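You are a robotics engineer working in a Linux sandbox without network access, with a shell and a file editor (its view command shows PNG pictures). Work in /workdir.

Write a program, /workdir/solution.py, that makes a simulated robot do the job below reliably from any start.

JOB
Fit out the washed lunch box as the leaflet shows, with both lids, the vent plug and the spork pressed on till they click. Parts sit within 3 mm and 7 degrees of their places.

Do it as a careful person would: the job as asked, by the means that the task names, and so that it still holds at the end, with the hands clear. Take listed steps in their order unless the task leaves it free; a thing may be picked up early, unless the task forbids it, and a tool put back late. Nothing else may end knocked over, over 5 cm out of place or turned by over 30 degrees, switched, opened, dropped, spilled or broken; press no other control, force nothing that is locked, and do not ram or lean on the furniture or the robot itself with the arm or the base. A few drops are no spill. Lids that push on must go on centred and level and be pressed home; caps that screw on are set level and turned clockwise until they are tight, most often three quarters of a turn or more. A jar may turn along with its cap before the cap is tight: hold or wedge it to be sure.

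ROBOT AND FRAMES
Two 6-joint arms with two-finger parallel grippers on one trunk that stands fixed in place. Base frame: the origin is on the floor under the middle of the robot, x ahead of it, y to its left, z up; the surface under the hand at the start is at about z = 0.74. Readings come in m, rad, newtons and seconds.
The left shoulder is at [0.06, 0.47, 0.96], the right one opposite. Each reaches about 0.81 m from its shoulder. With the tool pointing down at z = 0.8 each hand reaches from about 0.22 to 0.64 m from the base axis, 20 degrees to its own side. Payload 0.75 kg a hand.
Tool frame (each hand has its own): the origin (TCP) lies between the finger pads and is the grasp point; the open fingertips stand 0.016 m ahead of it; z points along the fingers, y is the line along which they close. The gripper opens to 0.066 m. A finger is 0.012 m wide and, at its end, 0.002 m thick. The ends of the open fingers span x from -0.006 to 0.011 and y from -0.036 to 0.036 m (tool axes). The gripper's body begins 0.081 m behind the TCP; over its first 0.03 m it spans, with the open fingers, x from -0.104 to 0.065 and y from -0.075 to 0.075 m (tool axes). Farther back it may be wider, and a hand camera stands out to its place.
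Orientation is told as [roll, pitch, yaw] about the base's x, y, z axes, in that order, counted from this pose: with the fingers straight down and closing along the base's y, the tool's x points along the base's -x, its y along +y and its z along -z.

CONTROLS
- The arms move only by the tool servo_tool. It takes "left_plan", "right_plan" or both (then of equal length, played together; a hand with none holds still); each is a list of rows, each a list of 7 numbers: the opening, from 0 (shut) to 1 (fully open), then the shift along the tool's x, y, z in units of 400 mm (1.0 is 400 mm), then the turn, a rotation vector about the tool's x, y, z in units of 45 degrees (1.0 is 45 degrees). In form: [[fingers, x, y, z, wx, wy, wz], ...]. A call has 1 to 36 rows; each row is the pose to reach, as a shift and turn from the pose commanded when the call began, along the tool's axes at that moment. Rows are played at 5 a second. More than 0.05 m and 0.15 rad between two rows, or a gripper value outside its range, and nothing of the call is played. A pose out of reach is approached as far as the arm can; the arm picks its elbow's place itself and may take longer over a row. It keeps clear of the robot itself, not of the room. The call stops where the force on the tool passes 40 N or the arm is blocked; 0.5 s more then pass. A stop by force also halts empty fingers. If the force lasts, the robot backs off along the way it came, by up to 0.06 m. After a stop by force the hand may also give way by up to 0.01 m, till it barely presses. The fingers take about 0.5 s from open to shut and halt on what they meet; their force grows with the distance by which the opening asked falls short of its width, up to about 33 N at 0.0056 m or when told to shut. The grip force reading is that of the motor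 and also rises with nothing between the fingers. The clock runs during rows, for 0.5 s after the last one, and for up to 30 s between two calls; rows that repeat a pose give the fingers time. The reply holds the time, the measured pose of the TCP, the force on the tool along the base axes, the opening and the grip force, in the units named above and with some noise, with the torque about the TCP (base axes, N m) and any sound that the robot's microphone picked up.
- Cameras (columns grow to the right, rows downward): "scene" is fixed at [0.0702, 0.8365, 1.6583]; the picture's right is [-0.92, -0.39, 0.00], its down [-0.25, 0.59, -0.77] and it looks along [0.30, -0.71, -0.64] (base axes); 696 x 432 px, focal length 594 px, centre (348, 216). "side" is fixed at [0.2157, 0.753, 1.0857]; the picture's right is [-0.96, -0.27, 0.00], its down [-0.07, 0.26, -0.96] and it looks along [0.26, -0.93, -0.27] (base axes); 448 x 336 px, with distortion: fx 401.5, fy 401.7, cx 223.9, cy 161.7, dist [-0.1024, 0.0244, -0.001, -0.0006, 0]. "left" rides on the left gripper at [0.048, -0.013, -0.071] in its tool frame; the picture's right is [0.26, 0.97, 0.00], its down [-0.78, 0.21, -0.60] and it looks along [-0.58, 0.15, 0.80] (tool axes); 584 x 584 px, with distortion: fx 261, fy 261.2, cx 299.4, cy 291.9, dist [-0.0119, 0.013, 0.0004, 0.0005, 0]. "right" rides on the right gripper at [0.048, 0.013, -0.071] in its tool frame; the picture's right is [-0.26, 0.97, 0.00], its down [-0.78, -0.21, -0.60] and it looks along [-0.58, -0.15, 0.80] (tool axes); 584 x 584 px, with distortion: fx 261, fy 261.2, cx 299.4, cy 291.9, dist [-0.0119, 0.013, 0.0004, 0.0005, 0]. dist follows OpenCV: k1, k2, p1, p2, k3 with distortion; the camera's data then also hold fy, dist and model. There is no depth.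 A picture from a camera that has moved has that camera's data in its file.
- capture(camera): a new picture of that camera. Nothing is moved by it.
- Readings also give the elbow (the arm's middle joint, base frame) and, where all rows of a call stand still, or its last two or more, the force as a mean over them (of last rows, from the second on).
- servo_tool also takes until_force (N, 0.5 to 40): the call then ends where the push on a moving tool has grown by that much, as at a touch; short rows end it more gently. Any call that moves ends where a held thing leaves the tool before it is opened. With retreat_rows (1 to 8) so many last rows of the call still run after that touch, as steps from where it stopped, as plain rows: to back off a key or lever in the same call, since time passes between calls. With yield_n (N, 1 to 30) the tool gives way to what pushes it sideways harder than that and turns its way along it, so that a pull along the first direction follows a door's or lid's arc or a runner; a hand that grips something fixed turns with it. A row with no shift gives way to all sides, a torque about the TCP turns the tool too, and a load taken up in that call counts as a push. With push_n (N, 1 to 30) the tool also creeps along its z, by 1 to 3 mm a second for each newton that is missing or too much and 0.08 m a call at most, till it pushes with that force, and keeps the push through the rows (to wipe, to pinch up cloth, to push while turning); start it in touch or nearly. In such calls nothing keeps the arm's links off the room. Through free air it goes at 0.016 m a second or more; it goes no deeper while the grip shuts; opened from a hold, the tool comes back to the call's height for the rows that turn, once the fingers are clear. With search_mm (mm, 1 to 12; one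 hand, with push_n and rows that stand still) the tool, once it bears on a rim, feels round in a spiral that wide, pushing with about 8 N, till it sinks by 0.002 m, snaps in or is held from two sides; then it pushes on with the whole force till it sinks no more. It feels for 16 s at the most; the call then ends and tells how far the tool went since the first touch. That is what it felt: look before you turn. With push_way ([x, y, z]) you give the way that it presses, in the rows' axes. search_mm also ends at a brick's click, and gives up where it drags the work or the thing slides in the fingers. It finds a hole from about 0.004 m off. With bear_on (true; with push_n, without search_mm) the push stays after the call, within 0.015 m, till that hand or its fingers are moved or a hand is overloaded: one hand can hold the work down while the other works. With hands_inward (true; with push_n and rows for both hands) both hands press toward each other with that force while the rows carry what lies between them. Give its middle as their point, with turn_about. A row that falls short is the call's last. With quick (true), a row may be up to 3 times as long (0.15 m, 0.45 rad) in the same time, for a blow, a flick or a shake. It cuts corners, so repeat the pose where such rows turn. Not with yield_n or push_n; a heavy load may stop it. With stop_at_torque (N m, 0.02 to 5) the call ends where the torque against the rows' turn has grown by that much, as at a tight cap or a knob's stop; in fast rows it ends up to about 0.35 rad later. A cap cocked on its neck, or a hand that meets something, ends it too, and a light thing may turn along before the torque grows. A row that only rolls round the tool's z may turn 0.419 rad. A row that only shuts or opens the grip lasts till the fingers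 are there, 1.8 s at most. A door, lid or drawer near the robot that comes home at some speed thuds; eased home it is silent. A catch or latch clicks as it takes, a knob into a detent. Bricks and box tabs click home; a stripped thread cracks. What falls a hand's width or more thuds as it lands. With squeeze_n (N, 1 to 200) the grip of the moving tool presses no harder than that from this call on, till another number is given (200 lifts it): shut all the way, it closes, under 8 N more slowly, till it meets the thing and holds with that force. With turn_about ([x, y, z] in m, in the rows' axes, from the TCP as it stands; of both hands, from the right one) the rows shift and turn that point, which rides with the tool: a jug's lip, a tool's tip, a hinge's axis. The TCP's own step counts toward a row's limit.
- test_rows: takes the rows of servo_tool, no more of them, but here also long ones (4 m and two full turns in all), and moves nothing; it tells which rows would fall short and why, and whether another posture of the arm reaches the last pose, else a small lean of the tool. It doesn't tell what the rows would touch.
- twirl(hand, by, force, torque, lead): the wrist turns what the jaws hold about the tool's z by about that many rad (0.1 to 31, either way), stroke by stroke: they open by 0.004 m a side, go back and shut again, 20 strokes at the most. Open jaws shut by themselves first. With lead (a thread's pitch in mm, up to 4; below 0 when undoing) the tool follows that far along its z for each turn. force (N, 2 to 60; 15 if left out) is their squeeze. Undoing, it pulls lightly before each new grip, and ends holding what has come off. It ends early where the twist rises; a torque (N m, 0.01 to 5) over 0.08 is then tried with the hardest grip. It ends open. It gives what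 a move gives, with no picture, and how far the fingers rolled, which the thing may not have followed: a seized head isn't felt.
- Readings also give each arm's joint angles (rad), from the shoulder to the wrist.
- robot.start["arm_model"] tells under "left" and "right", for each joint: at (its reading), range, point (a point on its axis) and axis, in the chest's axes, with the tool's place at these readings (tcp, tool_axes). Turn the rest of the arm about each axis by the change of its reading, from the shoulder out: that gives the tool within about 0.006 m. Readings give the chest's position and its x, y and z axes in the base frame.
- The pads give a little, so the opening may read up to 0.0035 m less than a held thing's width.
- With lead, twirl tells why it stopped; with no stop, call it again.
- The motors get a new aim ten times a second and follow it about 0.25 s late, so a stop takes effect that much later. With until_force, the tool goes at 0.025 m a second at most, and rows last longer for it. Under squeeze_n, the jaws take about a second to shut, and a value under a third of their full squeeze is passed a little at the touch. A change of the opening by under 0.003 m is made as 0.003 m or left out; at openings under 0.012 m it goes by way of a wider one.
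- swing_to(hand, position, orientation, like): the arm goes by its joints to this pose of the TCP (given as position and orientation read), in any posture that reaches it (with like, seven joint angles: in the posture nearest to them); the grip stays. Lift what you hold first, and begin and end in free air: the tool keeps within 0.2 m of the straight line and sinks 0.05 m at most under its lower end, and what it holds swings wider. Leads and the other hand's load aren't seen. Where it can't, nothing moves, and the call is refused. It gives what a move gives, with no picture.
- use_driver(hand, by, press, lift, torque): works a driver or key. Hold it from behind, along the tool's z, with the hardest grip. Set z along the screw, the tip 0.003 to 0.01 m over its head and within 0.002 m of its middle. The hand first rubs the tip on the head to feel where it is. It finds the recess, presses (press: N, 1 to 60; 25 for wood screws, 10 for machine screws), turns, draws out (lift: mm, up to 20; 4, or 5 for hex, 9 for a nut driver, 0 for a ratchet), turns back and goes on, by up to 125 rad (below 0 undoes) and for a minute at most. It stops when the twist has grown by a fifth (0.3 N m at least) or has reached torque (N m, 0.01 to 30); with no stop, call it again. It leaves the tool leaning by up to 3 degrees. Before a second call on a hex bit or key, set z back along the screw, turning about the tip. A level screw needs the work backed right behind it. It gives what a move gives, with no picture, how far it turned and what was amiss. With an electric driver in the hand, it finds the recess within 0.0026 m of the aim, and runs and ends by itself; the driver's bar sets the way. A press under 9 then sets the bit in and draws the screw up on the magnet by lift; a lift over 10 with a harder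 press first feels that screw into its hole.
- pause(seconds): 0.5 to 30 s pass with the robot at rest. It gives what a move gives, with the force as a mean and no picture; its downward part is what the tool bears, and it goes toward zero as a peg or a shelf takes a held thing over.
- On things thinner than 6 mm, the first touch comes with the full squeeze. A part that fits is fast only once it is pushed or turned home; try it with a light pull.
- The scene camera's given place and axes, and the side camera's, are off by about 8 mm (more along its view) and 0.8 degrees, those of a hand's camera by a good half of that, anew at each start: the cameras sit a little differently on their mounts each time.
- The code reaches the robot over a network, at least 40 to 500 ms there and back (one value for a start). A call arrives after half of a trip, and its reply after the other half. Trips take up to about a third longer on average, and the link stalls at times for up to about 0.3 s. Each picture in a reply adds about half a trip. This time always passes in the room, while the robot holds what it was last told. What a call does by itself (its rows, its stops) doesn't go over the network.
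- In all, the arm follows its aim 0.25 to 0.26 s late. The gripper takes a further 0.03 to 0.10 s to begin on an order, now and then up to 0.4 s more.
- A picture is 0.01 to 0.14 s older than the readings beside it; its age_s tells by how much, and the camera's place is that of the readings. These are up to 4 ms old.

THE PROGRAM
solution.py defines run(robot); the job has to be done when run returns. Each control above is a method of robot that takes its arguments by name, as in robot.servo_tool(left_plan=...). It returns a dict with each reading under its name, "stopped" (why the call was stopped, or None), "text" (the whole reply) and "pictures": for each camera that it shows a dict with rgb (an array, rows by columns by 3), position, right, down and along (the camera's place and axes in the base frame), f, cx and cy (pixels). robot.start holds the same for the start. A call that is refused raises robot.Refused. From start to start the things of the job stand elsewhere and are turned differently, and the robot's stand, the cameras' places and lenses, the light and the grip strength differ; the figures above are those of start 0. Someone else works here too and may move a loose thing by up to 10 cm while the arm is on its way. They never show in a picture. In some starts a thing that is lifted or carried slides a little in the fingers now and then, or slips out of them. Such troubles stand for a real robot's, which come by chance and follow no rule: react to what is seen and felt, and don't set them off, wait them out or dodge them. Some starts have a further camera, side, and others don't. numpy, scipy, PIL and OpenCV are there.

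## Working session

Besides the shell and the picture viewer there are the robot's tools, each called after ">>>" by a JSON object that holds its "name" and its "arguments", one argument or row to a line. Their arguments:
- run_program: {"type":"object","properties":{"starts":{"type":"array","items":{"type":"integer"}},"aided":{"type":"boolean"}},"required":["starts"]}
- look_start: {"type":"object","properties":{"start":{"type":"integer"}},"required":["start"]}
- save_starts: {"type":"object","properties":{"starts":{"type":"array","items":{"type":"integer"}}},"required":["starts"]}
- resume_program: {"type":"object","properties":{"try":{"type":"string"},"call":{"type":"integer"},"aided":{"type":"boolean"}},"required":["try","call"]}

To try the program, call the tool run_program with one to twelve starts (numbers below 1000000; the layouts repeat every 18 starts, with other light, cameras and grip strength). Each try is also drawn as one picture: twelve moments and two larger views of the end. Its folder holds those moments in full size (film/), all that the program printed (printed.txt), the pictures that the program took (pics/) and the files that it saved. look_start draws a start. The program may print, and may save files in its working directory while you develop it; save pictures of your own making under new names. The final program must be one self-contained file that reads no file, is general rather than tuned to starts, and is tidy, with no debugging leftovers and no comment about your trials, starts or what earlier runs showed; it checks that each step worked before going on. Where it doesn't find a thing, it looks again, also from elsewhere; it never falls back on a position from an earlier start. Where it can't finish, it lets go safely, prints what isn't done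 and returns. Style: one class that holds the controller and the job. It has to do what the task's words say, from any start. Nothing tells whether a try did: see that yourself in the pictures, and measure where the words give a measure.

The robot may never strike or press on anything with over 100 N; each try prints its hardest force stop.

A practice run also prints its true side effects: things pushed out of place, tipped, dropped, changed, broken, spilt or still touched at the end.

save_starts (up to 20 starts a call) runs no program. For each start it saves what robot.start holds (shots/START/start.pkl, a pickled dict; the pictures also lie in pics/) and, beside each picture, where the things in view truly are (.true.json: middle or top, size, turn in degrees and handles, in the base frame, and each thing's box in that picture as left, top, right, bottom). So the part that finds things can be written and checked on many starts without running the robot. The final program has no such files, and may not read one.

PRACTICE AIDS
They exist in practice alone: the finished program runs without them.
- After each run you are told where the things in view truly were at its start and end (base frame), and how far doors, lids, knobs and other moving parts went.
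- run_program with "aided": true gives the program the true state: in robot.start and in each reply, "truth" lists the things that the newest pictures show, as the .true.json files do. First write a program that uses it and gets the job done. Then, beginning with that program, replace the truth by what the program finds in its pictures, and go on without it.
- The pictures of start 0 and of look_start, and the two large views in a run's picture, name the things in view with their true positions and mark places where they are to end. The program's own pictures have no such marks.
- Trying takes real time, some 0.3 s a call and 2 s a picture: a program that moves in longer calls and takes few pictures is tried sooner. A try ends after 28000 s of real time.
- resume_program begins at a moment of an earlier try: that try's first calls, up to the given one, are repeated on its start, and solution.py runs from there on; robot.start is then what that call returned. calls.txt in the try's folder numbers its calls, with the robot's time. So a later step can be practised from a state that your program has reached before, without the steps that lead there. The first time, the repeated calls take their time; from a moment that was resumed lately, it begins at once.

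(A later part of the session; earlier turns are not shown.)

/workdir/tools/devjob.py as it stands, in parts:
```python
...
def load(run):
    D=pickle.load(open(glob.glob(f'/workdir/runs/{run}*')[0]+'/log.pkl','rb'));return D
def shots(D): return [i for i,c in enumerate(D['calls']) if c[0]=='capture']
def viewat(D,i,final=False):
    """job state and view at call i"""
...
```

```bash
cd /workdir; cat src/c_core.py
```

```text
class LunchBoxJob:
    def __init__(self, robot):
        self.robot = robot
        self.reading = robot.start
        self.arms = {hand: self.new_arm(hand) for hand in HANDS}
        self.where = {}             # last known poses of the loose things
        self.lying = {}             # how they rest: their poses over a level frame on the table
        self.fitted = {}            # poses of the fitted parts in the box
        self.shaken = set()         # things that may have fallen over
        self.handling = dict(HANDLING)
        self.sightings = []         # poses of the box in the hand cameras, for the calibration
        self.snaps = 0              # clicks heard so far
        self.pushes = dict.fromkeys(SEATS, 0)       # how often each part was pressed since it was put in
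        self.clicked = set()        # parts that were heard to click home
        self.done = []              # parts that were seen to sit in their places
        self.mishaps = []           # poses of the tools at setbacks
        self.mapped, self.maps = None, {}       # the picture last searched for colours, and its colour maps
        self.leaflet = self.table_edge = self.rack_home = None

    def note(self, *words):  #dev
        print(f"[{len(self.robot.calls)}]", *(np.round(w / (ROW6 if len(w) == 6 else MM), 1) if isinstance(w, np.ndarray) else round(w, 2) if isinstance(w, float) else w for w in words))  #dev

    def new_arm(self, hand):
        """Errors are 6 joint offsets, a shift of the shoulder and 6 of the camera's mount."""
        pose = self.read_pose(hand)
        return SimpleNamespace(
            aim=joints_of(hand, pose), adrift=True, goal=pose, opening=self.reading[hand + "_width"],
            held=None, grip=None, source=None, in_view=0,
            mount=inv(pose) @ self.picture_pose(self.robot.start["pictures"][hand]),
            cast=np.ones(3, np.float32), errors=np.zeros(15),
            mount_seen=np.zeros(6), mount_weight=np.diag(1 / MOUNT_SPREAD))

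    # ------------------------------------------------------------ readings and true poses

    def read_pose(self, hand):
        roll, pitch, yaw = self.reading[hand + "_orientation"]
        return frame(about(2, yaw) @ about(1, pitch) @ about(0, roll) @ DOWN, self.reading[hand + "_position"])

    @staticmethod
    def picture_pose(picture):
        u, _, v = np.linalg.svd(np.stack([picture["right"], picture["down"], picture["along"]], 1))
        return frame(u @ v, picture["position"])

    def true_pose(self, hand, joints, errors=None):
        errors = self.arms[hand].errors if errors is None else errors
        return frame(position=errors[6:9]) @ tool_pose(hand, joints + errors[:6])

    def joints_for(self, hand, pose):
        """The joint readings at which the tool truly has this pose."""
        errors = self.arms[hand].errors
        return joints_of(hand, frame(position=-errors[6:9]) @ pose) - errors[:6]

    def joints(self, hand):
        return joints_of(hand, self.read_pose(hand))

    def tool(self, hand):
        return self.true_pose(hand, self.joints(hand))

    def camera(self, view):
        arm = self.arms[view.hand]
        return self.true_pose(view.hand, view.joints) @ arm.mount @ nudge(arm.errors[9:])

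    def slack(self, hand, pose):
        """How far the joints stay from their limits; negative out of reach."""
        joints = self.joints_for(hand, pose)
        return np.minimum(joints - JOINT_LOW, JOINT_HIGH - joints).min(-1)

    # ------------------------------------------------------------ motion

    def play(self, hand, path, opening=None, **options):
        """Command a list of joint positions; tells whether it ran to its end."""
        arm = self.arms[hand]
        arm.opening = arm.opening if opening is None else opening
        for first in range(0, len(path), 36):
            batch = np.array(path[first:first + 36])
            rows = [[min(arm.opening / FULL_OPENING, 1.0), *(step_of(step) / ROW_UNITS).tolist()]
                    for step in inv(tool_pose(hand, arm.aim)) @ tool_pose(hand, batch)]
            self.reading = self.robot.servo_tool(**{hand + "_plan": rows}, **options)
            self.snaps += self.reading["text"].count("snap")
            if "heard" in self.reading["text"]: self.note(self.reading["text"][self.reading["text"].index("heard"):])  #dev
            arm.aim = batch[-1]
            if self.reading["stopped"]:
                self.note("STOPPED", self.reading["stopped"])  #dev
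                for each in HANDS:
                    self.lose_aim(each)
                if arm.held and "left the tool" in self.reading["stopped"]:
                    raise RuntimeError(f"the {arm.held} slipped out of the fingers")
                return False
            if "out of reach" in self.reading["text"]:
                self.note("SHORT")  #dev
                self.lose_aim(hand)
                return False
        return True

    def lose_aim(self, hand):
        """After a stop of either hand, or a row that fell short, the commanded pose can only be guessed."""
        arm, now = self.arms[hand], self.joints(hand)
        arm.aim, arm.goal, arm.adrift = now - self.lag(hand, now, 0), self.tool(hand), True

    def anchor(self, hand):
        """Make sure of the commanded pose by an absolute move to it."""
        aim = tool_pose(hand, self.arms[hand].aim)
        tilt = aim[:3, :3] @ DOWN
        orientation = [np.arctan2(tilt[2, 1], tilt[2, 2]), -np.arcsin(tilt[2, 0]), yaw_of(tilt)]
        self.reading = self.robot.swing_to(hand=hand, position=aim[:3, 3].tolist(),
                                           orientation=[float(angle) for angle in orientation])
        self.arms[hand].adrift = False

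    def follow(self, hand, waypoints, stride=0.04, **options):
        """Go through joint positions in rows that are short enough, and come to rest."""
        path = [self.arms[hand].aim]
        for waypoint in waypoints:
            line = tool_pose(hand, np.linspace(path[-1], waypoint, 9))
            steps = np.array([step_of(step) for step in inv(line[:-1]) @ line[1:]])
            rows = 8 * max(norm(steps[:, :3], axis=1).max() / stride, norm(steps[:, 3:], axis=1).max() / 0.135)
            path += list(np.linspace(path[-1], waypoint, int(rows) + 2)[1:])
        return self.play(hand, path[1:] + path[-1:], **options)

    @staticmethod
    def lag(hand, joints, direction):
        """How far the joints trail their aims when they move this way; most where they lift the arm."""
        lever = norm(tool_pose(hand, joints)[:2, 3] - SHOULDER[hand][:2])
        return (np.array([0, 0.003 + 0.035 * lever, 0.008, 0, 0.002, 0])
                - np.sign(direction) * np.array([0.002, 0.005 + 0.019 * lever, 0.005, 0.002, 0.002, 0.002]))

    def move(self, hand, *goals):
        """Go by the joints through free air."""
        arm, waypoints = self.arms[hand], []
        last = self.joints(hand)
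        lag = np.clip(last - arm.aim, self.lag(hand, last, 1), self.lag(hand, last, -1))
        for goal in goals:
            joints = self.joints_for(hand, goal)
            lag = lag + ramp(abs(joints - last), 0.002, 0.008) * (self.lag(hand, joints, joints - last) - lag)
            waypoints.append(joints - lag)
            last = joints
        arm.goal = goals[-1]
        if not self.follow(hand, waypoints) or norm(self.miss(hand)[:3]) > 0.045:
            self.lose_aim(hand)
            raise RuntimeError(f"the {hand} arm was held up on its way")
        if arm.adrift:
            self.anchor(hand)

    def rise(self, hand, height, steer=0, axes=UPRIGHT):
        """Go straight up or down the last of the axes from where the tool is, taking up the joints' play first."""
        arm, now, tool = self.arms[hand], self.joints(hand), self.tool(hand)
        heights = np.linspace(0, height, 2 + int(abs(height) / 0.012))
        path = self.joints_for(hand, frame(position=np.outer(heights, axes[:, 2])) @ tool)
        way = np.sign(path[-1] - path[0]) * (abs(path[-1] - path[0]) > 0.002)
        play = way * np.maximum(way * (now - self.lag(hand, now, way) - arm.aim) - 0.002, 0)
        return self.follow(hand, arm.aim + steer + play + path[int(abs(play).max() < 0.005):] - path[0])

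    def relax(self, hand):
        """Stop pushing, and stay."""
        arm, now = self.arms[hand], self.joints(hand)
        arm.goal = self.tool(hand)
        self.follow(hand, [now - self.lag(hand, now, 0)])

    def working_point(self, hand):
        """The middle of the held thing's underside, or else of the fingertips, in the tool frame."""
        arm = self.arms[hand]
        return inv(arm.grip)[:3, 3] if arm.held else PAD

    def miss(self, hand, axes=UPRIGHT):
        """Shift of the working point and turn that would bring the tool to its goal, in these axes."""
        goal, tool = self.arms[hand].goal, self.tool(hand)
        shift = (goal - tool)[:3] @ np.r_[self.working_point(hand), 1]
        return np.r_[shift @ axes, turn_of(goal[:3, :3] @ tool[:3, :3].T) @ axes]

    def steering(self, hand, axes):
        """The step of the waist and the wrist, which have little play, that brings the tool over its goal."""
        weights = 1 / np.array([0.2 * MM, 0.2 * MM, np.inf, 0.8 * DEG, 0.8 * DEG, 0.2 * DEG])
        slopes = (weights[:, None] * np.kron(np.eye(2), axes.T)
                  @ jacobian(hand, self.joints(hand), self.working_point(hand)))
        miss = self.miss(hand, axes)
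        step = np.linalg.solve(slopes.T @ slopes + np.diag(CORRECTION ** -2), slopes.T @ (weights * miss))
        return np.clip(step, -0.025, 0.025) * (0.6 + 0.4 * ramp(norm(miss[:2]), 1.5 * MM, 4 * MM))

    def lower(self, hand, goal, tolerance, stride=0.015, axes=UPRIGHT):
        """Come down the last of the axes onto a goal, steering on the way; false if the tool is held up."""
        arm, resting, behind = self.arms[hand], False, 0.0
        arm.goal, free = goal, min(self.reading[hand + "_wrist_force"] @ axes[:, 2], 3)
        for _ in range(40):
            miss = self.miss(hand, axes)
            height, off = -miss[2], max(norm(miss[:2]), 0.1 * abs(miss[5])) / tolerance
            if height > 0.002 and off < 1.3 + height / 0.006:
                step = min(stride, max(height - 0.006, 0.003), height - 0.0005)
                if not self.rise(hand, -step, self.steering(hand, axes), axes):
                    return False
                short = step - height - self.miss(hand, axes)[2]
                force = self.reading[hand + "_wrist_force"] @ axes[:, 2]
                resting, behind = False, max(0.0, 0.8 * behind + short)
                self.note("    down", self.miss(hand, axes), self.reading[hand + "_wrist_force"])  #dev
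                if behind > 0.008 or (behind > 0.0025 and force > free + 4):
                    return False
                free = force if behind < 0.001 else free
            elif off > 1:
                now, step = self.joints(hand), self.steering(hand, axes)
                step[1:3] = 0 if resting else (now - self.lag(hand, now, 0) - arm.aim)[1:3]
                self.follow(hand, [arm.aim + step])
                resting, tolerance = True, 1.08 * tolerance
            else:
                break
        self.note("  lowered", _, self.miss(hand, axes))  #dev
        return True

    def approach(self, hand, goal, tolerance, stride=0.015):
        """Get over a goal through free air, and come down onto it."""
        self.arms[hand].goal = goal
        miss = self.miss(hand)
        if norm(miss[:2]) > 0.005 or norm(miss[3:]) > 2.5 * DEG or miss[2] > 0.003:
            self.move(hand, self.within_reach(hand, raised(goal, max(0.01, -miss[2]))))
        return self.lower(hand, goal, tolerance, stride)

    def set_opening(self, hand, opening, **options):
        self.play(hand, [self.arms[hand].aim] * 2, opening, **options)
        return self.reading[hand + "_width"]

    # ------------------------------------------------------------ pictures

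    def look(self, hand):
        """A white-balanced picture of the hand's camera, with the fingers masked."""
        picture = self.robot.capture(camera=hand)["pictures"][hand]
        return self.view_of(hand, picture, self.reading[hand + "_width"])  #dev

    def view_of(self, hand, picture, opening):  #dev
        opening = self.reading[hand + "_width"]
        image = picture["rgb"].astype(np.float32)
        grey = image[::4, ::4].reshape(-1, 3)
        grey = grey[(np.ptp(grey, axis=1) < 0.25 * grey.max(1)) & (grey.min(1) > 40) & (grey.max(1) < 230)]
        if len(grey) > 2500:
            self.arms[hand].cast = np.median(grey / grey.mean(1, keepdims=True), 0)
        image = cv2.GaussianBlur(image / self.arms[hand].cast, (0, 0), 0.7)
        view = SimpleNamespace(
            hand=hand, image=image, hsv=cv2.cvtColor(image, cv2.COLOR_RGB2HSV), opening=opening,
            joints=self.joints(hand),
            focal=np.array([picture["f"], picture.get("fy", picture["f"])]),
            centre=np.array([picture["cx"], picture["cy"]]) - 0.5, distortion=picture.get("dist", np.zeros(5)))
        self.mask_fingers(view)
        return view

    def mask_fingers(self, view):
        arm = self.arms[view.hand]
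        seen_from = inv(arm.mount @ nudge(arm.errors[9:]))
        fingers = [apply(seen_from, finger(view.opening, side, part))
                   for side in (-1, 1) for part in ("end", "shank", "root")]
        view.fingers = cv2.dilate(self.paint(view, fingers), np.ones((7, 7), np.uint8))

    @staticmethod
    def project(view, points):
        """Pixels of points in the camera's frame."""
        x, y = np.moveaxis(points[..., :2] / np.maximum(points[..., 2:], 0.004), -1, 0)
        k1, k2, p1, p2, k3 = view.distortion
        square = np.minimum(x * x + y * y, 3)
        radial = 1 + square * (k1 + square * (k2 + square * k3))
        return view.centre + view.focal * np.stack([x * radial + 2 * p1 * x * y + p2 * (square + 2 * x * x),
                                                    y * radial + 2 * p2 * x * y + p1 * (square + 2 * y * y)], -1)

    def ground(self, view, pixels, height):
        """Where the rays of these pixels meet a level plane."""
        camera = self.camera(view)
        rays = np.c_[(pixels - view.centre) / view.focal, np.ones(len(pixels))]
        for _ in range(2):
            rays[:, :2] += (pixels - self.project(view, rays)) / view.focal
        rays = rays @ camera[:3, :3].T
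        return camera[:3, 3] + rays * ((height - camera[2, 3]) / np.minimum(rays[:, 2:], -0.05))

    def paint(self, view, lumps):
        """Mask of convex point sets in the camera's frame."""
        mask = np.zeros(view.image.shape[:2], np.uint8)
        for points in lumps:
            corners = np.round(8 * self.project(view, points)).astype(np.int32)
            cv2.fillConvexPoly(mask, cv2.convexHull(corners), 1, shift=3)
        return mask

    @staticmethod
    def sample(image, pixels):
        pixels = pixels.astype(np.float32).reshape(len(pixels), -1, 2)
< truncated lines 279-289 >
...amp(saturation, 0.33, 0.23) * (1 if lenient else ramp(value / (around + 5), 1.1, 1.4))
            elif colour == "bright":
                around = cv2.medianBlur(np.uint8(np.minimum(value, 255)), 201)
                match = ramp(saturation, 0.33, 0.23) * ramp(value / (around + 5.0), 1.15, 1.5)
            else:
                middle, tolerance, pale, full = COLOURS[colour]
                more, less = (12, 0.7) if lenient else (0, 1)
                match = (ramp(abs((hue - middle + 180) % 360 - 180) - more, 1.3 * tolerance, 0.7 * tolerance)
                         * ramp(saturation, less * pale, less * full) * ramp(saturation * value, 4, 9))
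            self.maps[colour, lenient] = match.astype(np.float32)
        return self.maps[colour, lenient]

    # ------------------------------------------------------------ fitting shapes to pictures

    def outline(self, view, points, seen_from):
        """Points every few pixels along a convex piece's outline, their pixels and outward normals."""
        local = apply(seen_from, points)
        hull = cv2.convexHull(np.float32(1000 * local[:, :2] / np.maximum(local[:, 2:], 0.004)), returnPoints=False)
        corners = points[np.r_[hull[:, 0], hull[0]]]
        length = norm(np.diff(np.clip(self.project(view, apply(seen_from, corners)), -600, 1200), axis=0), axis=1)
        marks = np.r_[0, np.cumsum(length)]
        along = np.arange(1.5, marks[-1], 3.0)
        index = np.searchsorted(marks, along) - 1
        edge = corners[index + 1] - corners[index]
        spots = corners[index] + edge * ((along - marks[index]) / length[index])[:, None]
        pixels = self.project(view, apply(seen_from, spots))
        tangent = self.project(view, apply(seen_from, spots + 0.01 * edge)) - pixels
        normals = tangent[:, ::-1] * (1, -1) / (norm(tangent, axis=1, keepdims=True) + 1e-12)
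        inside = ((pixels > 5) & (pixels < np.array(view.image.shape[1::-1]) - 6)).all(1)
        inside &= apply(seen_from, spots)[:, 2] > 0.01
        return spots[inside], pixels[inside], normals[inside]

    def scene(self):
        """Poses of all things, the held ones too."""
        held = {arm.held: self.tool(hand) @ inv(arm.grip) for hand, arm in self.arms.items() if arm.held}
        things = {**self.where, **held}
        return {**things, **{name: things["box"] @ pose for name, pose in self.fitted.items()}}

    @staticmethod
    def hidden(eye, points, scene):
        """Which points lie behind a solid; a solid does not hide its own surface."""
        behind = np.zeros(len(points), bool)
        for name, pose in scene.items():
            low, high = SHAPES[name].opaque[:, None, 0] - MM, SHAPES[name].opaque[:, None, 1] + MM
            start, ends = apply(inv(pose), eye[None]), apply(inv(pose), points)
            near, far = (low - start) / (ends - start + 1e-12), (high - start) / (ends - start + 1e-12)
            enters, leaves = np.minimum(near, far).max(-1), np.maximum(near, far).min(-1)
            behind |= ((enters < leaves) & (leaves > 0) & (leaves < 1)).any(0)
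        return behind

    def find_edges(self, view, pixels, normals, colour, reach):
        """How far along each normal the colour ends, to a fraction of a pixel; nan where it does not."""
        steps = np.arange(-reach - 3, reach + 3.1, 0.5)
        line = pixels[:, None] + normals[:, None] * steps[:, None]
        profile, offsets, rows = self.sample(view.image, line), steps[6:-6], np.arange(len(pixels))
        closeness = np.exp(-0.5 * (offsets / reach) ** 2)

        def drop(values):
            return values[:, 4:-8] - values[:, 8:-4]

        if colour in COLOURS:
            match = sum(self.sample(self.colour_map(view, colour, lenient), line) for lenient in (False, True))
            score, least = (match[:, 1:-11] + match[:, 3:-9] - match[:, 9:-3] - match[:, 11:-1]) / 2, 0.35
            best = np.argmax(score * closeness, 1)
            contrast = profile[rows, best + 1] - profile[rows, best + 11]
            slope = drop(np.einsum("nkc,nc->nk", profile, contrast - contrast.mean(1, keepdims=True)))
        else:
            shade = profile.mean(-1) + 15
            slope, least = -drop(shade) / shade[:, 6:-6], 0.06
            if colour in ("white", "bright"):
                slope = np.max([-slope, 0.6 * slope, -drop(self.sample(view.hsv[..., 1].copy(), line))], 0)
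            elif colour == "grey":
                slope, least = drop(profile[..., 0]) / (profile[:, 6:-6, 0] + 8), 0.12
            elif colour == "tint":
                slope, least = drop(profile @ (-1, 0.5, 0.5) / shade), 0.012
            score, best = slope, np.argmax(slope * closeness, 1)
        peak = np.argmax(np.where(abs(offsets - offsets[best, None]) < 1.6, slope, -np.inf), 1)
        peak = np.clip(peak, 1, len(offsets) - 2)
        before, top, after = (slope[rows, peak + k] for k in (-1, 0, 1))
        curvature = np.minimum(before - 2 * top + after, -1e-9)
        offset = offsets[peak] + 0.5 * np.clip(0.5 * (before - after) / curvature, -1, 1)
        return np.where(score[rows, best] > least, offset, np.nan)

    def match(self, view, pieces, pose, reach, scene):
        """Visible outline points of the pieces, the edges found for them, and their normals.
        A thing of the scene that has no pose is the one that is being fitted; it can hide its inner pieces."""
        camera = self.camera(view)
        seen_from, found = inv(camera) @ pose, [np.zeros((0, 7))]
        lumps = [apply(seen_from, piece.points) for piece in pieces if not piece.inner]
        body = self.paint(view, lumps).astype(np.float32)
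        for piece in pieces:
            spots, pixels, normals = self.outline(view, piece.points, seen_from)
            sight = inv(seen_from)[:3, 3] - piece.points.mean(0)
            if not piece.colour or not len(spots) or (piece.opens and piece.opens * sight[2] < 0.25 * norm(sight)):
                continue
            screens = {name: pose if own is None else own for name, own in scene.items()
                       if own is not None or piece.inner}
            clear = ~self.hidden(camera[:3, 3], apply(pose, spots), screens)
            if piece.colour != "dark":
                clear &= self.sample(view.fingers, pixels)[:, 0] == 0
            if not piece.inner:
                clear &= self.sample(body, pixels + 2.5 * normals)[:, 0] < 0.5
            spots, pixels, normals = spots[clear], pixels[clear], normals[clear] * piece.facing
            if len(spots):
                edges = pixels + normals * self.find_edges(view, pixels, normals, piece.colour, reach)[:, None]
                found.append(np.c_[spots, edges, normals])
        return np.split(np.vstack(found), [3, 5], axis=1)

    def fit_pieces(self, view, pieces, pose, spread, scene, pivot=None, reaches=(8, 4, 2.5, 2.5)):
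        """Refine a pose on the picture's edges. Spread is how far it may be off along and about the
        pivot's axes; a seventh unknown is how far the colour bleeds over the outline. Support is the
        share of the visible outline that agrees with the result."""
        pivot = flatten(pose) if pivot is None else pivot
        seen_from, inner = inv(self.camera(view)) @ pivot, inv(pivot) @ pose
        step, spread = np.zeros(7), np.r_[spread, BLEEDING]
        for reach in reaches:
            spots, edges, normals = self.match(view, pieces, pivot @ nudge(step[:6]) @ inner, reach, scene)
            for _ in range(4):
                steps = step + 1e-6 * np.eye(8, 7, -1)
                trials = np.array([seen_from @ nudge(each[:6]) @ inner for each in steps])
                misses = ((self.project(view, apply(trials, spots)) - edges) * normals).sum(-1) + steps[:, 6:]
                miss, slopes = np.nan_to_num(misses[0], nan=99), np.nan_to_num(misses[1:] - misses[0]) / 1e-6
                weight = 1 / (1 + (miss / max(0.7, reach / 3)) ** 2) ** 2
                weight /= 0.25 * max(1, weight.sum() / 60)
                information = slopes * weight @ slopes.T + np.diag(spread ** -2)
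                step = step - np.linalg.solve(information, slopes @ (weight * miss) + step / spread ** 2)
                step[6] = np.clip(step[6], -2.5 * BLEEDING, 2.5 * BLEEDING)
        count, covariance = int((abs(miss) < 1.1).sum()), inv(information)[:6, :6]
        fit = SimpleNamespace(pose=pivot @ nudge(step[:6]) @ inner, covariance=covariance,
                              doubt=np.sqrt(np.diag(covariance)), count=count, support=count / (len(miss) + 2),
                              step=step[:6])
        fit.merit = count * fit.support - 0.25 * np.sum((step / spread) ** 2)
        vars(fit).update(agrees=abs(miss) < 1.1, edges=edges, bleed=step[6])  #dev
        return fit

    def fit(self, view, name, pose, spread=STANDING, **options):
        """Fit a thing's shape. The ring in the box is fitted by its top while the pot is brought to it,
        as its wall then mirrors the floor, and is left out once the pot stands in it."""
        pieces = pieces_of(name, pose)
        if name == "box" and (self.fitted or self.arms[view.hand].held == "pot"):
            pieces = pieces[:1] + ([] if self.fitted else RING_TOP)
        return self.fit_pieces(view, pieces, pose, spread, {**self.scene(), name: None}, **options)

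    def slide_over(self, view, name, pose, radius):
        """Shift a thing's silhouette over the picture; returns the best score and pose."""
        seen_from, pieces = inv(self.camera(view)) @ pose, pieces_of(name, pose)
        colour = pieces[0].colour
        lumps = [apply(seen_from, piece.points) for piece in pieces if not piece.inner and piece.colour == colour]
        body = self.paint(view, lumps)
        x, y, width, height = cv2.boundingRect(cv2.dilate(body, np.ones((9, 9), np.uint8)))
        if body.sum() < 30:
            return 0, pose
        holes = [apply(seen_from, piece.points) for piece in pieces if piece.inner and not piece.opens]
        body = (body & ~self.paint(view, holes))[y:y + height, x:x + width]
        template = (1.7 * body - 0.7 * cv2.dilate(body, np.ones((7, 7), np.uint8))).astype(np.float32)
        centre = pieces[0].points.mean(0, keepdims=True)
        middle = apply(seen_from, centre)
        pad = int(np.clip(radius * view.focal[0] / max(middle[0, 2], 0.03), 3, 80))
        evidence = np.pad((2 * ramp(self.colour_map(view, colour), 0.1, 0.6) - 1) * (1 - view.fingers), pad)
        scores = cv2.matchTemplate(evidence[y:y + height + 2 * pad, x:x + width + 2 * pad], template, cv2.TM_CCORR)
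        _, score, _, corner = cv2.minMaxLoc(scores)
        pixel = self.project(view, middle)
        start, end = self.ground(view, np.vstack([pixel, pixel + np.array(corner) - pad]), apply(pose, centre)[0, 2])
        return score / abs(template).sum(), frame(position=end - start) @ pose

    def search(self, view, name, pose, radius, yaws=(0,), spread=STANDING):
        """Fit a thing that may be off by this radius and by these turns."""
        guesses = [self.slide_over(view, name, pose @ frame(about(2, yaw)), radius) for yaw in yaws]
        best = self.slide_over(view, name, max(guesses, key=lambda guess: guess[0])[1], radius / 3)[1]
        return max((self.fit(view, name, guess, spread) for guess in (pose, best)), key=lambda fit: fit.merit)

    # ------------------------------------------------------------ calibration

    def calibrate_camera(self, views):
        """Tell where the camera sits on its mount from the outlines of the open fingers."""
        arm, opening = self.arms[views[0].hand], views[0].opening
        view = SimpleNamespace(**{**vars(views[0]), "image": np.mean([view.image for view in views], 0)})
        ends = [lump("dark", finger(opening, side, "end")) for side in (-1, 1)]
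        shanks = [lump(None, finger(opening, side, "shank")) for side in (-1, 1)]
        seen_from, camera = inv(arm.mount), self.camera(view)
        spots, _, normals = map(np.vstack, zip(*(self.outline(view, end.points, seen_from) for end in ends)))
        spots, normals = spots[spots[:, 2] > -0.018][::2], normals[spots[:, 2] > -0.018][::2]
        shifts = np.mgrid[-8:9, -8:9, -18:19:2].reshape(3, -1).T * MM
        pixels, shade = self.project(view, apply(seen_from, spots) - shifts[:, None]), view.image.mean(-1)
        contrast = self.sample(shade, pixels + 2.5 * normals) - self.sample(shade, pixels - 2.5 * normals)
        tool = camera @ frame(position=-shifts[np.clip(contrast, -20, 20).mean(1).argmax()]) @ seen_from
        fit = self.fit_pieces(view, ends + shanks, tool, MOUNT_SPREAD, {}, pivot=camera, reaches=(4, 3, 2.5))
        if fit.support > 0.55:
            arm.mount_weight = np.linalg.cholesky(inv(fit.covariance + np.diag(MOUNT_FLOOR ** 2))).T
            arm.mount_seen = arm.errors[9:] = step_of(seen_from @ inv(fit.pose) @ camera)
        for view in views:
            self.mask_fingers(view)

    def note_box(self, view, fit):
        """Keep a good sighting of the box on the table for the calibration."""
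        if fit.support > 0.6 and fit.count > 80:
            self.sightings.append(SimpleNamespace(
                hand=view.hand, joints=view.joints, box=inv(self.camera(view)) @ fit.pose,
                doubt=np.hypot(2 * fit.doubt, SIGHTING_FLOOR)))

    def calibrate(self):
        """Find the arms' errors: in every sighting the box stands level on the table, and from one
        sighting to the next it stays where it is, unless somebody has moved it."""
        seen = self.sightings
        if not seen:
            return
        joints, boxes, doubt = (np.array([getattr(s, key) for s in seen]) for key in ("joints", "box", "doubt"))
        link_doubt = np.hypot(doubt[1:], doubt[:-1])[:, [0, 1, 5]]

        def misses(scaled):
            poses, priors = np.zeros_like(boxes), []
            for hand, errors in zip(HANDS, scaled.reshape(2, -1) * ERROR_SPREAD):
                arm, own = self.arms[hand], np.array([s.hand == hand for s in seen])
                poses[own] = self.true_pose(hand, joints[own], errors) @ arm.mount @ nudge(errors[9:]) @ boxes[own]
                priors += [errors[:9] / ERROR_SPREAD[:9], arm.mount_weight @ (errors[9:] - arm.mount_seen)]
            unlevel = np.c_[poses[:, 2, 3] - TABLE, poses[:, 2, 1], poses[:, 2, 0]] / doubt[:, 2:5]
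            moves = inv(poses[:-1]) @ poses[1:]
            moved = np.c_[moves[:, :2, 3], np.sin(2 * yaw_of(moves)) / 2] / link_doubt
            data = np.vstack([unlevel, moved])
            size = norm(data, axis=1, keepdims=True) / softness + 1e-9
            return np.concatenate([(data * np.sqrt(np.log1p(size ** 2)) / size).ravel()] + priors)

        scaled = np.concatenate([self.arms[hand].errors / ERROR_SPREAD for hand in HANDS])
        for softness in (10, 2):
            scaled = least_squares(misses, scaled, max_nfev=12).x
        for hand, errors in zip(HANDS, scaled.reshape(2, -1) * ERROR_SPREAD):
            self.arms[hand].errors = errors
```

```bash
cd /workdir; cat tools/devjob.py; cat tools/stub.py tools/stub_fix.py tools/stub_drop.py; cat tools/ed.py; cat tools/show.py | head -40
```

```text
"""logging wrapper used while developing"""
import sys,pickle,traceback,time
sys.path.insert(0,'/workdir/tools')
from off import *
class Tap:
    def __init__(s,robot): s.r=robot;s.start=robot.start;s.Refused=robot.Refused;s.calls=[];s.truth={t['name']:t for t in robot.start.get('truth',[])};s.job=None;s.marks={}
    def __getattr__(s,n):
        def f(**kw):
            r=getattr(s.r,n)(**kw);rec=dict(r);J=s.job
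            for t in r.get('truth') or []: s.truth[t['name']]=t
            if rec.get('pictures'):
                rec['pictures']={k:{**p,'rgb':cv2.imencode('.png',p['rgb'])[1]} for k,p in rec['pictures'].items()}
            st=state(J) if J is not None and n=='capture' else None
            s.calls.append((n,kw,rec,st));return r
        return f
    def true(s,name): return tpose(list(s.truth.values()),name)
def state(J): return pickle.dumps({k:v for k,v in vars(J).items() if k not in('robot','views','mapped','maps') and not callable(v) and not(k=='reading' and v is J.robot.start)})
def upgrade(J,st):
    vars(J).update(st)
    if 'handled' in st and 'shaken' not in st: J.shaken=set(st['handled'])&set(TIPPY_PARTS)
    J.handling={n:ON_ITS_SIDE if n=='ice pack' and h.width<.03 else (RIGHTING if len(h.grips)!=len(HANDLING[n].grips) else HANDLING)[n] for n,h in J.handling.items()}
    for n,z in st.get('feet',{}).items(): J.lying.setdefault(n,raised(np.eye(4),z))
def mark(J,T,label):
    J.reading=T.pause(seconds=.5);T.calls[-1]=T.calls[-1][:3]+(state(J),);print('MARK',label,len(T.calls))
    T.marks[len(T.calls)]=dict(state=T.calls[-1][3],truth=dict(T.truth),label=label);pickle.dump(dict(start=T.start,marks=T.marks),open('marks.pkl','wb'))
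def devrun(robot,body,cls=None,resume=None):
    T=Tap(robot)
    if resume:
        D=pickle.load(open(glob.glob(f'/workdir/runs/{resume[0]}*')[0]+'/marks.pkl','rb'));M=D['marks'][resume[1]]
        J=(cls or LunchBoxJob)(SimpleNamespace(start=D['start']));J.robot=T;upgrade(J,pickle.loads(M['state']));T.start=D['start']
        T.calls=[('old',{},{},None)]*resume[1];T.truth={**M['truth'],**T.truth};T.marks={k:m for k,m in D['marks'].items() if k<=resume[1]}
    else: J=(cls or LunchBoxJob)(T)
    T.job=J
    try: body(J,T)
    except BaseException: traceback.print_exc(file=sys.stdout)
    finally: pickle.dump(dict(start=T.start,calls=T.calls,arms=J.arms,where=J.where),open('log.pkl','wb'))
def compare(J,T):
    G=J.where['box']@inv(T.true('box'))
    for n in SHAPES:
        t=T.true(n)
        if t is None: continue
        if n not in J.where: print('  MISSING',n);continue
        d=inv(G@t)@J.where[n];s=SHAPES[n].symmetry
        print('  %s %s yaw %.1f'%(n,(d[:3,3]/MM).round(1),((yaw_of(d)/DEG+s/2)%s-s/2) if s else 0),end=';')
    print()
def load(run):
    D=pickle.load(open(glob.glob(f'/workdir/runs/{run}*')[0]+'/log.pkl','rb'));return D
def shots(D): return [i for i,c in enumerate(D['calls']) if c[0]=='capture']
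def viewat(D,i,final=False):
    """job state and view at call i"""
    J=LunchBoxJob(SimpleNamespace(start=D['start']));n,kw,rec,st=D['calls'][i];st=pickle.loads(st)
    if isinstance(st,dict): upgrade(J,st)
    else: J.arms,J.where,rd=st;J.reading=rd or J.reading
    if final:
        for h in HANDS: J.arms[h].errors=D['arms'][h].errors
    h=kw['camera'];p=dict(rec['pictures'][h]);p['rgb']=cv2.imdecode(p['rgb'],1)
    return J,J.view_of(h,p,J.reading[h+'_width']),rec.get('truth')
def trace(D):
    """commanded and measured joints after every motion call"""
    J=LunchBoxJob(SimpleNamespace(start=D['start']));aim={h:J.read_pose(h) for h in HANDS};out=[]
    for i,(n,kw,rec,st) in enumerate(D['calls']):
        if n=='capture':continue
        J.reading=rec
        if n=='servo_tool':
            h=[k for k in kw if k.endswith('_plan')][0][:-5];aim[h]=aim[h]@nudge(np.array(kw[h+'_plan'][-1][1:])*ROW_UNITS)
            if rec['stopped']:aim[h]=J.read_pose(h)
            out.append(SimpleNamespace(i=i,h=h,cmd=joints_of(h,aim[h]),q=J.joints(h),aim=aim[h],pose=J.read_pose(h),rec=rec,rows=len(kw[h+'_plan'])))
    return out
np.set_printoptions(precision=1,suppress=True,linewidth=200)
def rel(T,name,host='box'):
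    t=next(t for t in T.truth.values() if t['name']==TN.get(name,name));d=inv(T.true(host))@T.true(name);print('TRUE',name,d[:3,3]/MM,round(yaw_of(d)/DEG),'tilt',t['tilt'],t['foot_top_z'])
class DevJob(LunchBoxJob):
    def stage(s,label):
        T=s.robot
        if T.truth:
            if label=='survey': compare(s,T)
            elif label in SEATS:
                try: rel(T,label,'lid' if SEATS[label].host=='lid' else 'box')
                except Exception as e: print('no truth',e)
        mark(s,T,label)
def find_mark(robot,*runs):
    for f in sorted(f for r in runs for f in glob.glob(f'/workdir/runs/{r}*/marks.pkl')):
        for k,m in pickle.load(open(f,'rb'))['marks'].items():
            r=pickle.loads(m['state']).get('reading')
            if r and np.allclose(r['left_position']+r['right_position'],list(robot.start['left_position'])+list(robot.start['right_position']),atol=1e-3): return f.split('/')[-2],k
    raise SystemExit('no mark')
def full(robot,resume=None,body=None):
    import contextlib
    def rest(J,T):
        if not resume: return J.run()
        J.survey=lambda:None
        if resume[2:]!=('arrange',): J.arrange0=J.arrange
        first=J.persist
        def persist(step,*a):
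            if step.__name__=='arrange' and resume[2:]!=('arrange',): return
            if a and a[0] in J.fitted and (not SEATS[a[0]].clicks or a[0] in J.clicked): return
            return first(step,*a)
        J.persist=persist;J.run()
    with open('full.txt','w',buffering=1) as f, contextlib.redirect_stdout(f): devrun(robot,body or rest,DevJob,resume and resume[:2])
    print(''.join(l for l in open('full.txt') if l.startswith(('Setback','Given','The lunch','Trace')))[-400:])
def drop_in_carry(J,hand,target,row):
    """practice: let go in mid carry"""
    arm=J.arms[hand];name=arm.held;play=J.play
    def cut(h,path,opening=None,**o):
        if h!=hand or len(path)<4: return play(h,path,opening,**o)
        k=min(row if row>=1 else int(row*len(path)),len(path)-1);batch=np.array(path[:k+2]);w=J.reading[h+'_width']
        rows=[[0 if i<k-1 else min((w+.012)/FULL_OPENING,1),*(step_of(s)/ROW_UNITS).tolist()] for i,s in enumerate(inv(tool_pose(h,arm.aim))@tool_pose(h,batch))]
        J.reading=J.robot.servo_tool(**{h+'_plan':rows+rows[-1:]*2});arm.aim=batch[-1];arm.goal=J.tool(h);J.play=play
        J.set_opening(h,0);print('DROPPED',name,'row',k,'of',len(path));raise RuntimeError('dropped on purpose')
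    J.play=cut
    try: LunchBoxJob.carry(J,hand,target)
    finally: del J.play
def tinfo(T,name):
    t=next(t for t in T.truth.values() if t['name']==TN.get(name,name));return {k:v for k,v in t.items() if k not in('name','box','size')}
import sys; sys.path.insert(0,'/workdir/tools')
from devjob import *
def run(robot): full(robot)
import sys; sys.path.insert(0,'/workdir/tools')
from devjob import *
def body(J,T):
    n=T.marks[max(T.marks)]['label'].split('dropped ')[-1]
    if hasattr(J,'shaken'): J.shaken.add(n)
    if SEATS[n].host=='lid': J.beacon=lambda:'lid' if any(a.held for a in J.arms.values()) or n in J.fitted else 'box'
    for a in range(3):
        try:
            J.let_go()
            if n in('plug','pot lid'):
                J.locate(n);print('NOW',tinfo(T,n),lean_of(J.where[n])/DEG)
                for _ in range(4):
                    if not J.has_fallen(n): break
                    J.put_aside(n,J.where['box']);print('NOW',tinfo(T,n),lean_of(J.where[n])/DEG)
            else:
                J.locate(n);print('NOW',tinfo(T,n),lean_of(J.where[n])/DEG);J.fit_part(n);J.stage(n)
            break
        except RuntimeError as e: print('Setback:',n,e);print('NOW',tinfo(T,n));J.mishaps+=[a.goal for a in J.arms.values()];mark(J,T,'dropped '+n)
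def run(robot): full(robot,find_mark(robot,'055','069','07','08'),body)
import sys; sys.path.insert(0,'/workdir/tools')
from devjob import *
def body(J,T):
    J.survey();J.persist(J.arrange);mark(J,T,'arrange')
    rng=np.random.default_rng(int(abs(T.start['left_position'][0])*1e6))
    for n in ('pot','pot lid','spork','ice pack','plug'):
        for rep in range(3 if n in('pot','pot lid','spork') else 1):
            try:
                J.locate(n)
                plan=J.plan(n,raised(J.where[n],0),LIFT,J.picks(n))
                if not plan: print('no plan',n);break
                J.pick(n,plan);src=J.arms[plan.hand].source
                tgt=raised(J.seat_pose(n,J.where['box']),.06) if rep==0 else raised(frame(position=np.r_[rng.uniform(-.06,.0),np.sign(src[1,3])*rng.uniform(-.05,.15),0])@src,.06)
                drop_in_carry(J,plan.hand,tgt@plan.turn,int(rng.integers(4,7)))
            except RuntimeError as e: print('Setback',e)
            J.let_go();J.look_at(plan.hand,J.where[n][:3,3],.3)
            print('FELL',n,tinfo(T,n),(inv(T.true('box'))@T.true(n))[:2,3]/MM)
            if tinfo(T,n)['tilt']>20: break
        mark(J,T,'dropped '+n)
def run(robot): full(robot,None,body)
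import re,os
os.chdir('/workdir/src')
def sub(f,a,b,n=1):
    f=f if f.endswith(".py") else f+".py"
    s=open(f).read();assert s.count(a)>=1,(f,a);open(f,'w').write(s.replace(a,b) if n==0 else s.replace(a,b,n))
def fn(f,name,new):
    f=f if f.endswith(".py") else f+".py"
    s=open(f).read();m=re.search(r'(    @staticmethod\n)?    def %s\(.*?(?=\n    (?:@staticmethod\n    )?def |\n    # ----|\Z)'%name,s,re.S);assert m,name
    open(f,'w').write(s[:m.start()]+new.strip('\n')+'\n'+s[m.end():] if new else s[:m.start()]+s[m.end()+1:])
"""show.py RUN call[:name,name] ... : pictures with fits redone"""
from devjob import *
D=load(sys.argv[1]);ims=[];sc=float(sys.argv[2])
for a in sys.argv[3:]:
    i,_,names=a.partition(':');i=str(min(k+1 for k in shots(D) if k+1>=int(i)));J,v,tr=viewat(D,int(i)-1);fits=[];J.robot=SimpleNamespace(calls=[0]*int(i))
    f0=J.fit_pieces
    for a in J.arms.values(): a.in_view=getattr(a,"in_view",50)
    def spy(*a,**k): fits.append(f0(*a,**k));return fits[-1]
    J.fit_pieces=spy;keep=[]
    for n in filter(None,names.replace('_',' ').split(',')):
        fits.clear();J.check_grip(v) if n=='g' else J.track(v,n);keep.append(max(fits,key=lambda f:f.count))
    im=pic(J,v,fits=keep,sc=sc,crop=(0,0,584,500));cv2.putText(im,i,(4,20),0,.7,(0,255,255),2);ims.append(im)
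mont(ims,'../view/a.png',3 if len(ims)!=4 else 2)
```

```bash
cd /workdir/runs; for s in 5 7; do echo == $s; grep -v "  down\|lowered\|  press\|flake" 085_start$s/full.txt | sed -n '/MARK short/,$p' | cut -c1-220 | head -50; done; ls 085_start5
```

```text
== 5
MARK short divider 307
[309] track ice pack 172 0.97 [-0.7 -1.1  0.3  0.2  0.  -0.1] [0.1 0.1 0.4 0.3 0.3 0.1] -0.25 
[313] track ice pack 182 0.97 [-0.5  0.3 -0.1  0.  -0.1 -0.1] [0.1 0.1 0.3 0.2 0.3 0.1] -0.09 
[320] closed 41.0 [ 0.5 -0.  -0.7] 0.16 32.8
[322] grip ice pack 150 0.92 [ 0.5  0.4 -0.2 -0.  -0.3  0.4] 0.04 
DROPPED ice pack row 30 of 34
trouble: dropped on purpose
FELL ice pack {'centre': [0.352, 0.029, 0.771], 'yaw': -180.0, 'tilt': 76, 'foot_top_z': [0.747, 0.794]} [-9.  2.]
MARK dropped ice pack 329
[337] study ice pack [356.5  32.8 768.4] [(340, 103, 103, 8, [0.92, 0.98, 0.96]), (339, 77, 77, 8, [0.93, 0.98, 0.95]), (158, 42, 42, 8, [0.33, 0.82, 0.7]), (125, 40, 40, 9, [0.18, 0.76, 0.68])]
Setback: the ice pack is out of reach
[342] track box 204 0.99 [-0.3  0.3  0.1  0.  -0.1  0. ] [0.1 0.2 0.3 0.2 0.2 0.1] -0.03 
[350] study ice pack [353.6  33.8 780.9] [(259, 77, 77, 7, [0.98, 0.98, 0.92]), (211, 77, 77, 7, [0.84, 0.98, 0.92]), (87, 40, 40, 9, [0.39, 0.75, 0.58]), (73, 21, 21, 4, [0.38, 0.81, 0.57])]
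Setback: the ice pack is out of reach
[355] track box 207 0.99 [ 0.  -0.1 -0.1  0.1  0.1 -0. ] [0.1 0.2 0.3 0.2 0.2 0.1] -0.03 
[363] study ice pack [352.4  34.8 781.3] [(234, 78, 78, 5, [0.85, 0.99, 0.88]), (90, 11, 11, 17, [0.36, 0.72, 0.65]), (84, 27, 27, 10, [0.34, 0.79, 0.07]), (80, 83, 83, 16, [0.55, 0.64, 0.14])]
Setback: the ice pack is out of reach
[368] track box 214 0.99 [-0.1  0.3  0.1  0.1 -0.   0. ] [0.1 0.2 0.3 0.2 0.2 0.1] -0.01 
[376] study ice pack [353.8  36.3 780.9] [(243, 75, 75, 5, [0.97, 0.9, 0.97]), (238, 75, 75, 5, [0.96, 0.89, 0.97]), (48, 13, 13, 20, [0.38, 0.5, 0.26]), (43, 19, 19, 7, [0.27, 0.53, 0.37])]
Setback: the ice pack is out of reach
[381] track box 218 0.99 [ 0.  -0.1 -0.   0.   0.   0. ] [0.1 0.2 0.3 0.2 0.2 0.1] -0.03 
[389] study ice pack [355.3  36.3 783.2] [(233, 75, 75, 5, [0.96, 0.91, 0.81]), (231, 75, 75, 5, [0.96, 0.9, 0.82]), (161, 105, 105, 5, [0.96, 0.91, 0.84]), (43, 15, 15, 23, [0.44, 0.35, 0.33])]
Setback: the ice pack is out of reach
[394] track box 221 0.99 [ 0.3 -0.2  0.4 -0.1 -0.1 -0. ] [0.1 0.2 0.3 0.2 0.2 0.1] -0.0 
[402] study ice pack [354.   35.9 781.1] [(237, 75, 75, 5, [0.96, 0.87, 0.97]), (236, 75, 75, 5, [0.96, 0.87, 0.97]), (59, 18, 18, 16, [0.54, 0.53, 0.17]), (37, 12, 12, 23, [0.38, 0.25, 0.48])]
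Setback: the ice pack is out of reach
[407] track box 233 0.99 [ 0.1  0.4 -0.4  0.1  0.1 -0. ] [0.1 0.2 0.3 0.2 0.2 0.1] 0.01 
[415] study ice pack [353.6  34.1 781.2] [(247, 78, 78, 6, [0.92, 0.98, 0.92]), (244, 78, 78, 6, [0.91, 0.98, 0.92]), (208, 77, 77, 7, [0.78, 0.97, 0.92]), (74, 2, 0, 15, [0.4, 0.72, 0.48])]
Setback: the ice pack is out of reach
RESULT ice pack c call 329 tilt 76 z [0.747, 0.794] at [-9.  2.] FAILED tilt 76 calls 86
== 7
MARK short divider 403
[405] track ice pack 178 0.94 [-1.1 -0.1 -0.4 -0.1  0.  -0.4] [0.1 0.1 0.4 0.3 0.3 0.1] -0.23 
[409] track ice pack 195 0.92 [ 0.   0.4  0.2 -0.1 -0.  -0.1] [0.1 0.1 0.3 0.2 0.3 0.1] -0.23 
[424] closed 41.0 [-0.5  0.  -0.4] -0.29 32.8
[426] grip ice pack 181 0.87 [ 0.1  0.  -0.   0.5 -0.2 -0.2] -0.24 
DROPPED ice pack row 9 of 11
trouble: dropped on purpose
FELL ice pack {'centre': [0.393, -0.01, 0.776], 'yaw': 65.0, 'tilt': 146, 'foot_top_z': [0.744, 0.808]} [-40. -11.]
MARK dropped ice pack 433
[442] study ice pack [385.6  -8.1 772.8] [(342, 34, 34, 6, [0.98, 0.95, 0.94]), (328, 34, 34, 6, [0.98, 0.9, 0.93]), (327, 34, 34, 6, [0.98, 0.89, 0.93]), (325, 34, 34, 6, [0.98, 0.88, 0.94])]
[450] study ice pack [386.7  -7.1 770.5] [(280, 34, 34, 6, [0.96, 0.97, 0.91]), (279, 34, 34, 6, [0.97, 0.97, 0.9]), (278, 34, 34, 6, [0.96, 0.97, 0.9]), (274, 34, 34, 6, [0.96, 0.97, 0.89])]
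Setback: the ice pack cannot be cleared away
[455] track box 198 0.99 [-1.7 -0.8  0.3 -0.5  0.2 -0.1] [0.1 0.2 0.3 0.2 0.2 0.1] -0.06 
[463] study ice pack [384.   -5.2 774.3] [(237, 34, 34, 5, [0.96, 0.97, 0.71]), (235, 34, 34, 6, [0.96, 0.97, 0.71]), (227, 34, 34, 3, [0.9, 0.96, 0.7]), (217, 34, 34, 3, [0.86, 0.96, 0.69])]
[471] study ice pack [383.5  -5.3 775.1] [(322, 34, 34, 6, [0.98, 0.97, 0.81]), (303, 34, 34, 6, [0.98, 0.96, 0.67]), (302, 34, 34, 6, [0.98, 0.96, 0.67]), (298, 34, 34, 6, [0.98, 0.96, 0.66])]
Setback: the ice pack cannot be cleared away
[476] track box 200 0.99 [ 0.3 -0.1 -0.1 -0.   0.  -0.1] [0.1 0.2 0.3 0.2 0.2 0.1] -0.13 
[484] study ice pack [386.3  -6.9 770.1] [(297, 33, 33, 4, [0.98, 0.98, 0.93]), (293, 33, 33, 4, [0.98, 0.97, 0.92]), (289, 34, 34, 5, [0.98, 0.97, 0.91]), (289, 33, 33, 4, [0.98, 0.98, 0.89])]
[492] study ice pack [385.9  -6.7 770.3] [(330, 34, 34, 5, [0.99, 0.86, 0.94]), (326, 34, 34, 5, [0.99, 0.86, 0.92]), (324, 34, 34, 5, [0.98, 0.87, 0.91]), (320, 34, 34, 5, [0.98, 0.85, 0.92])]
Setback: the ice pack cannot be cleared away
[497] track box 203 0.99 [ 0.1 -0.   0.2 -0.  -0.   0.1] [0.1 0.2 0.3 0.2 0.2 0.1] -0.09 
[505] study ice pack [385.8  -4.5 770.4] [(261, 34, 34, 5, [0.97, 0.96, 0.88]), (260, 34, 34, 5, [0.97, 0.96, 0.88]), (259, 34, 34, 5, [0.97, 0.96, 0.87]), (69, 68, 68, 9, [0.65, 0.58, 0.19])]
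[513] study ice pack [383.6  -4.3 771.9] [(320, 34, 34, 6, [0.98, 0.96, 0.86]), (318, 34, 34, 6, [0.96, 0.97, 0.85]), (318, 34, 34, 6, [0.97, 0.96, 0.86]), (316, 34, 34, 6, [0.97, 0.96, 0.85])]
Setback: the ice pack cannot be cleared away
[518] track box 208 0.99 [-0.2  0.2  0.   0.   0.  -0. ] [0.1 0.2 0.3 0.2 0.2 0.1] -0.05 
[526] study ice pack [387.4  -6.9 766.8] [(266, 33, 33, 4, [0.97, 0.96, 0.8]), (265, 33, 33, 4, [0.97, 0.96, 0.8]), (265, 33, 33, 4, [0.97, 0.96, 0.8]), (265, 33, 33, 4, [0.97, 0.96, 0.81])]
[534] study ice pack [387.   -6.2 766.5] [(316, 33, 33, 4, [0.99, 0.94, 0.8]), (313, 33, 33, 4, [0.98, 0.94, 0.8]), (313, 33, 33, 4, [0.98, 0.94, 0.8]), (310, 33, 33, 4, [0.98, 0.94, 0.78])]
Setback: the ice pack cannot be cleared away
[539] track box 210 0.99 [-0.1 -0.3 -0.  -0.1  0.   0. ] [0.1 0.2 0.3 0.2 0.2 0.1] -0.08 
[547] study ice pack [383.8  -5.2 771.6] [(309, 34, 34, 4, [0.97, 0.96, 0.8]), (304, 34, 34, 4, [0.97, 0.93, 0.82]), (304, 34, 34, 4, [0.97, 0.94, 0.8]), (300, 34, 34, 4, [0.97, 0.93, 0.8])]
[555] study ice pack [384.3  -5.6 770.6] [(310, 34, 34, 4, [0.97, 0.96, 0.77]), (310, 34, 34, 4, [0.97, 0.96, 0.77]), (309, 34, 34, 4, [0.97, 0.96, 0.76]), (307, 34, 34, 3, [0.96, 0.96, 0.76])]
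Setback: the ice pack cannot be cleared away
[560] track box 208 0.99 [-0.2  0.2  0.1  0.1  0.   0.1] [0.1 0.2 0.3 0.2 0.2 0.1] -0.06 
[568] study ice pack [384.   -6.7 768.8] [(347, 34, 34, 4, [0.99, 0.97, 0.95]), (344, 34, 34, 5, [0.99, 0.97, 0.94]), (175, 39, 39, 5, [0.62, 0.75, 0.77]), (172, 44, 44, 4, [0.57, 0.77, 0.75])]
[576] study ice pack [384.5  -7.4 770.1] [(334, 34, 34, 4, [0.99, 0.96, 0.98]), (331, 34, 34, 4, [0.99, 0.95, 0.98]), (329, 34, 34, 4, [0.99, 0.96, 0.97]), (155, 36, 36, 6, [0.74, 0.61, 0.75])]
Setback: the ice pack cannot be cleared away
RESULT ice pack c call 433 tilt 146 z [0.744, 0.808] at [-40. -11.] FAILED tilt 146 calls 143
calls.txt
film
film.png
full.txt
log.pkl
marks.pkl
pics
printed.txt
solution.py
```

```bash
cd /workdir/tools; python - <<'E'
from devjob import *
ims=[]
for run,calls in (('085_start5',(332,335,337)),('085_start7',(437,440,442))):
    D=load(run)
    for c in calls:
        i=min(k for k in shots(D) if k+1>=c);J,v,tr=viewat(D,i)
        im=np.uint8(np.clip(v.image,0,255))[:,:,::-1].copy();cv2.putText(im,run[-1]+':'+str(i+1),(4,20),0,.7,(0,255,255),2);ims.append(cv2.resize(im,None,fx=.75,fy=.75))
cv2.imwrite('../view/a.png',np.vstack([np.hstack(ims[:3]),np.hstack(ims[3:])]))
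E
```

```text
(no output)
```

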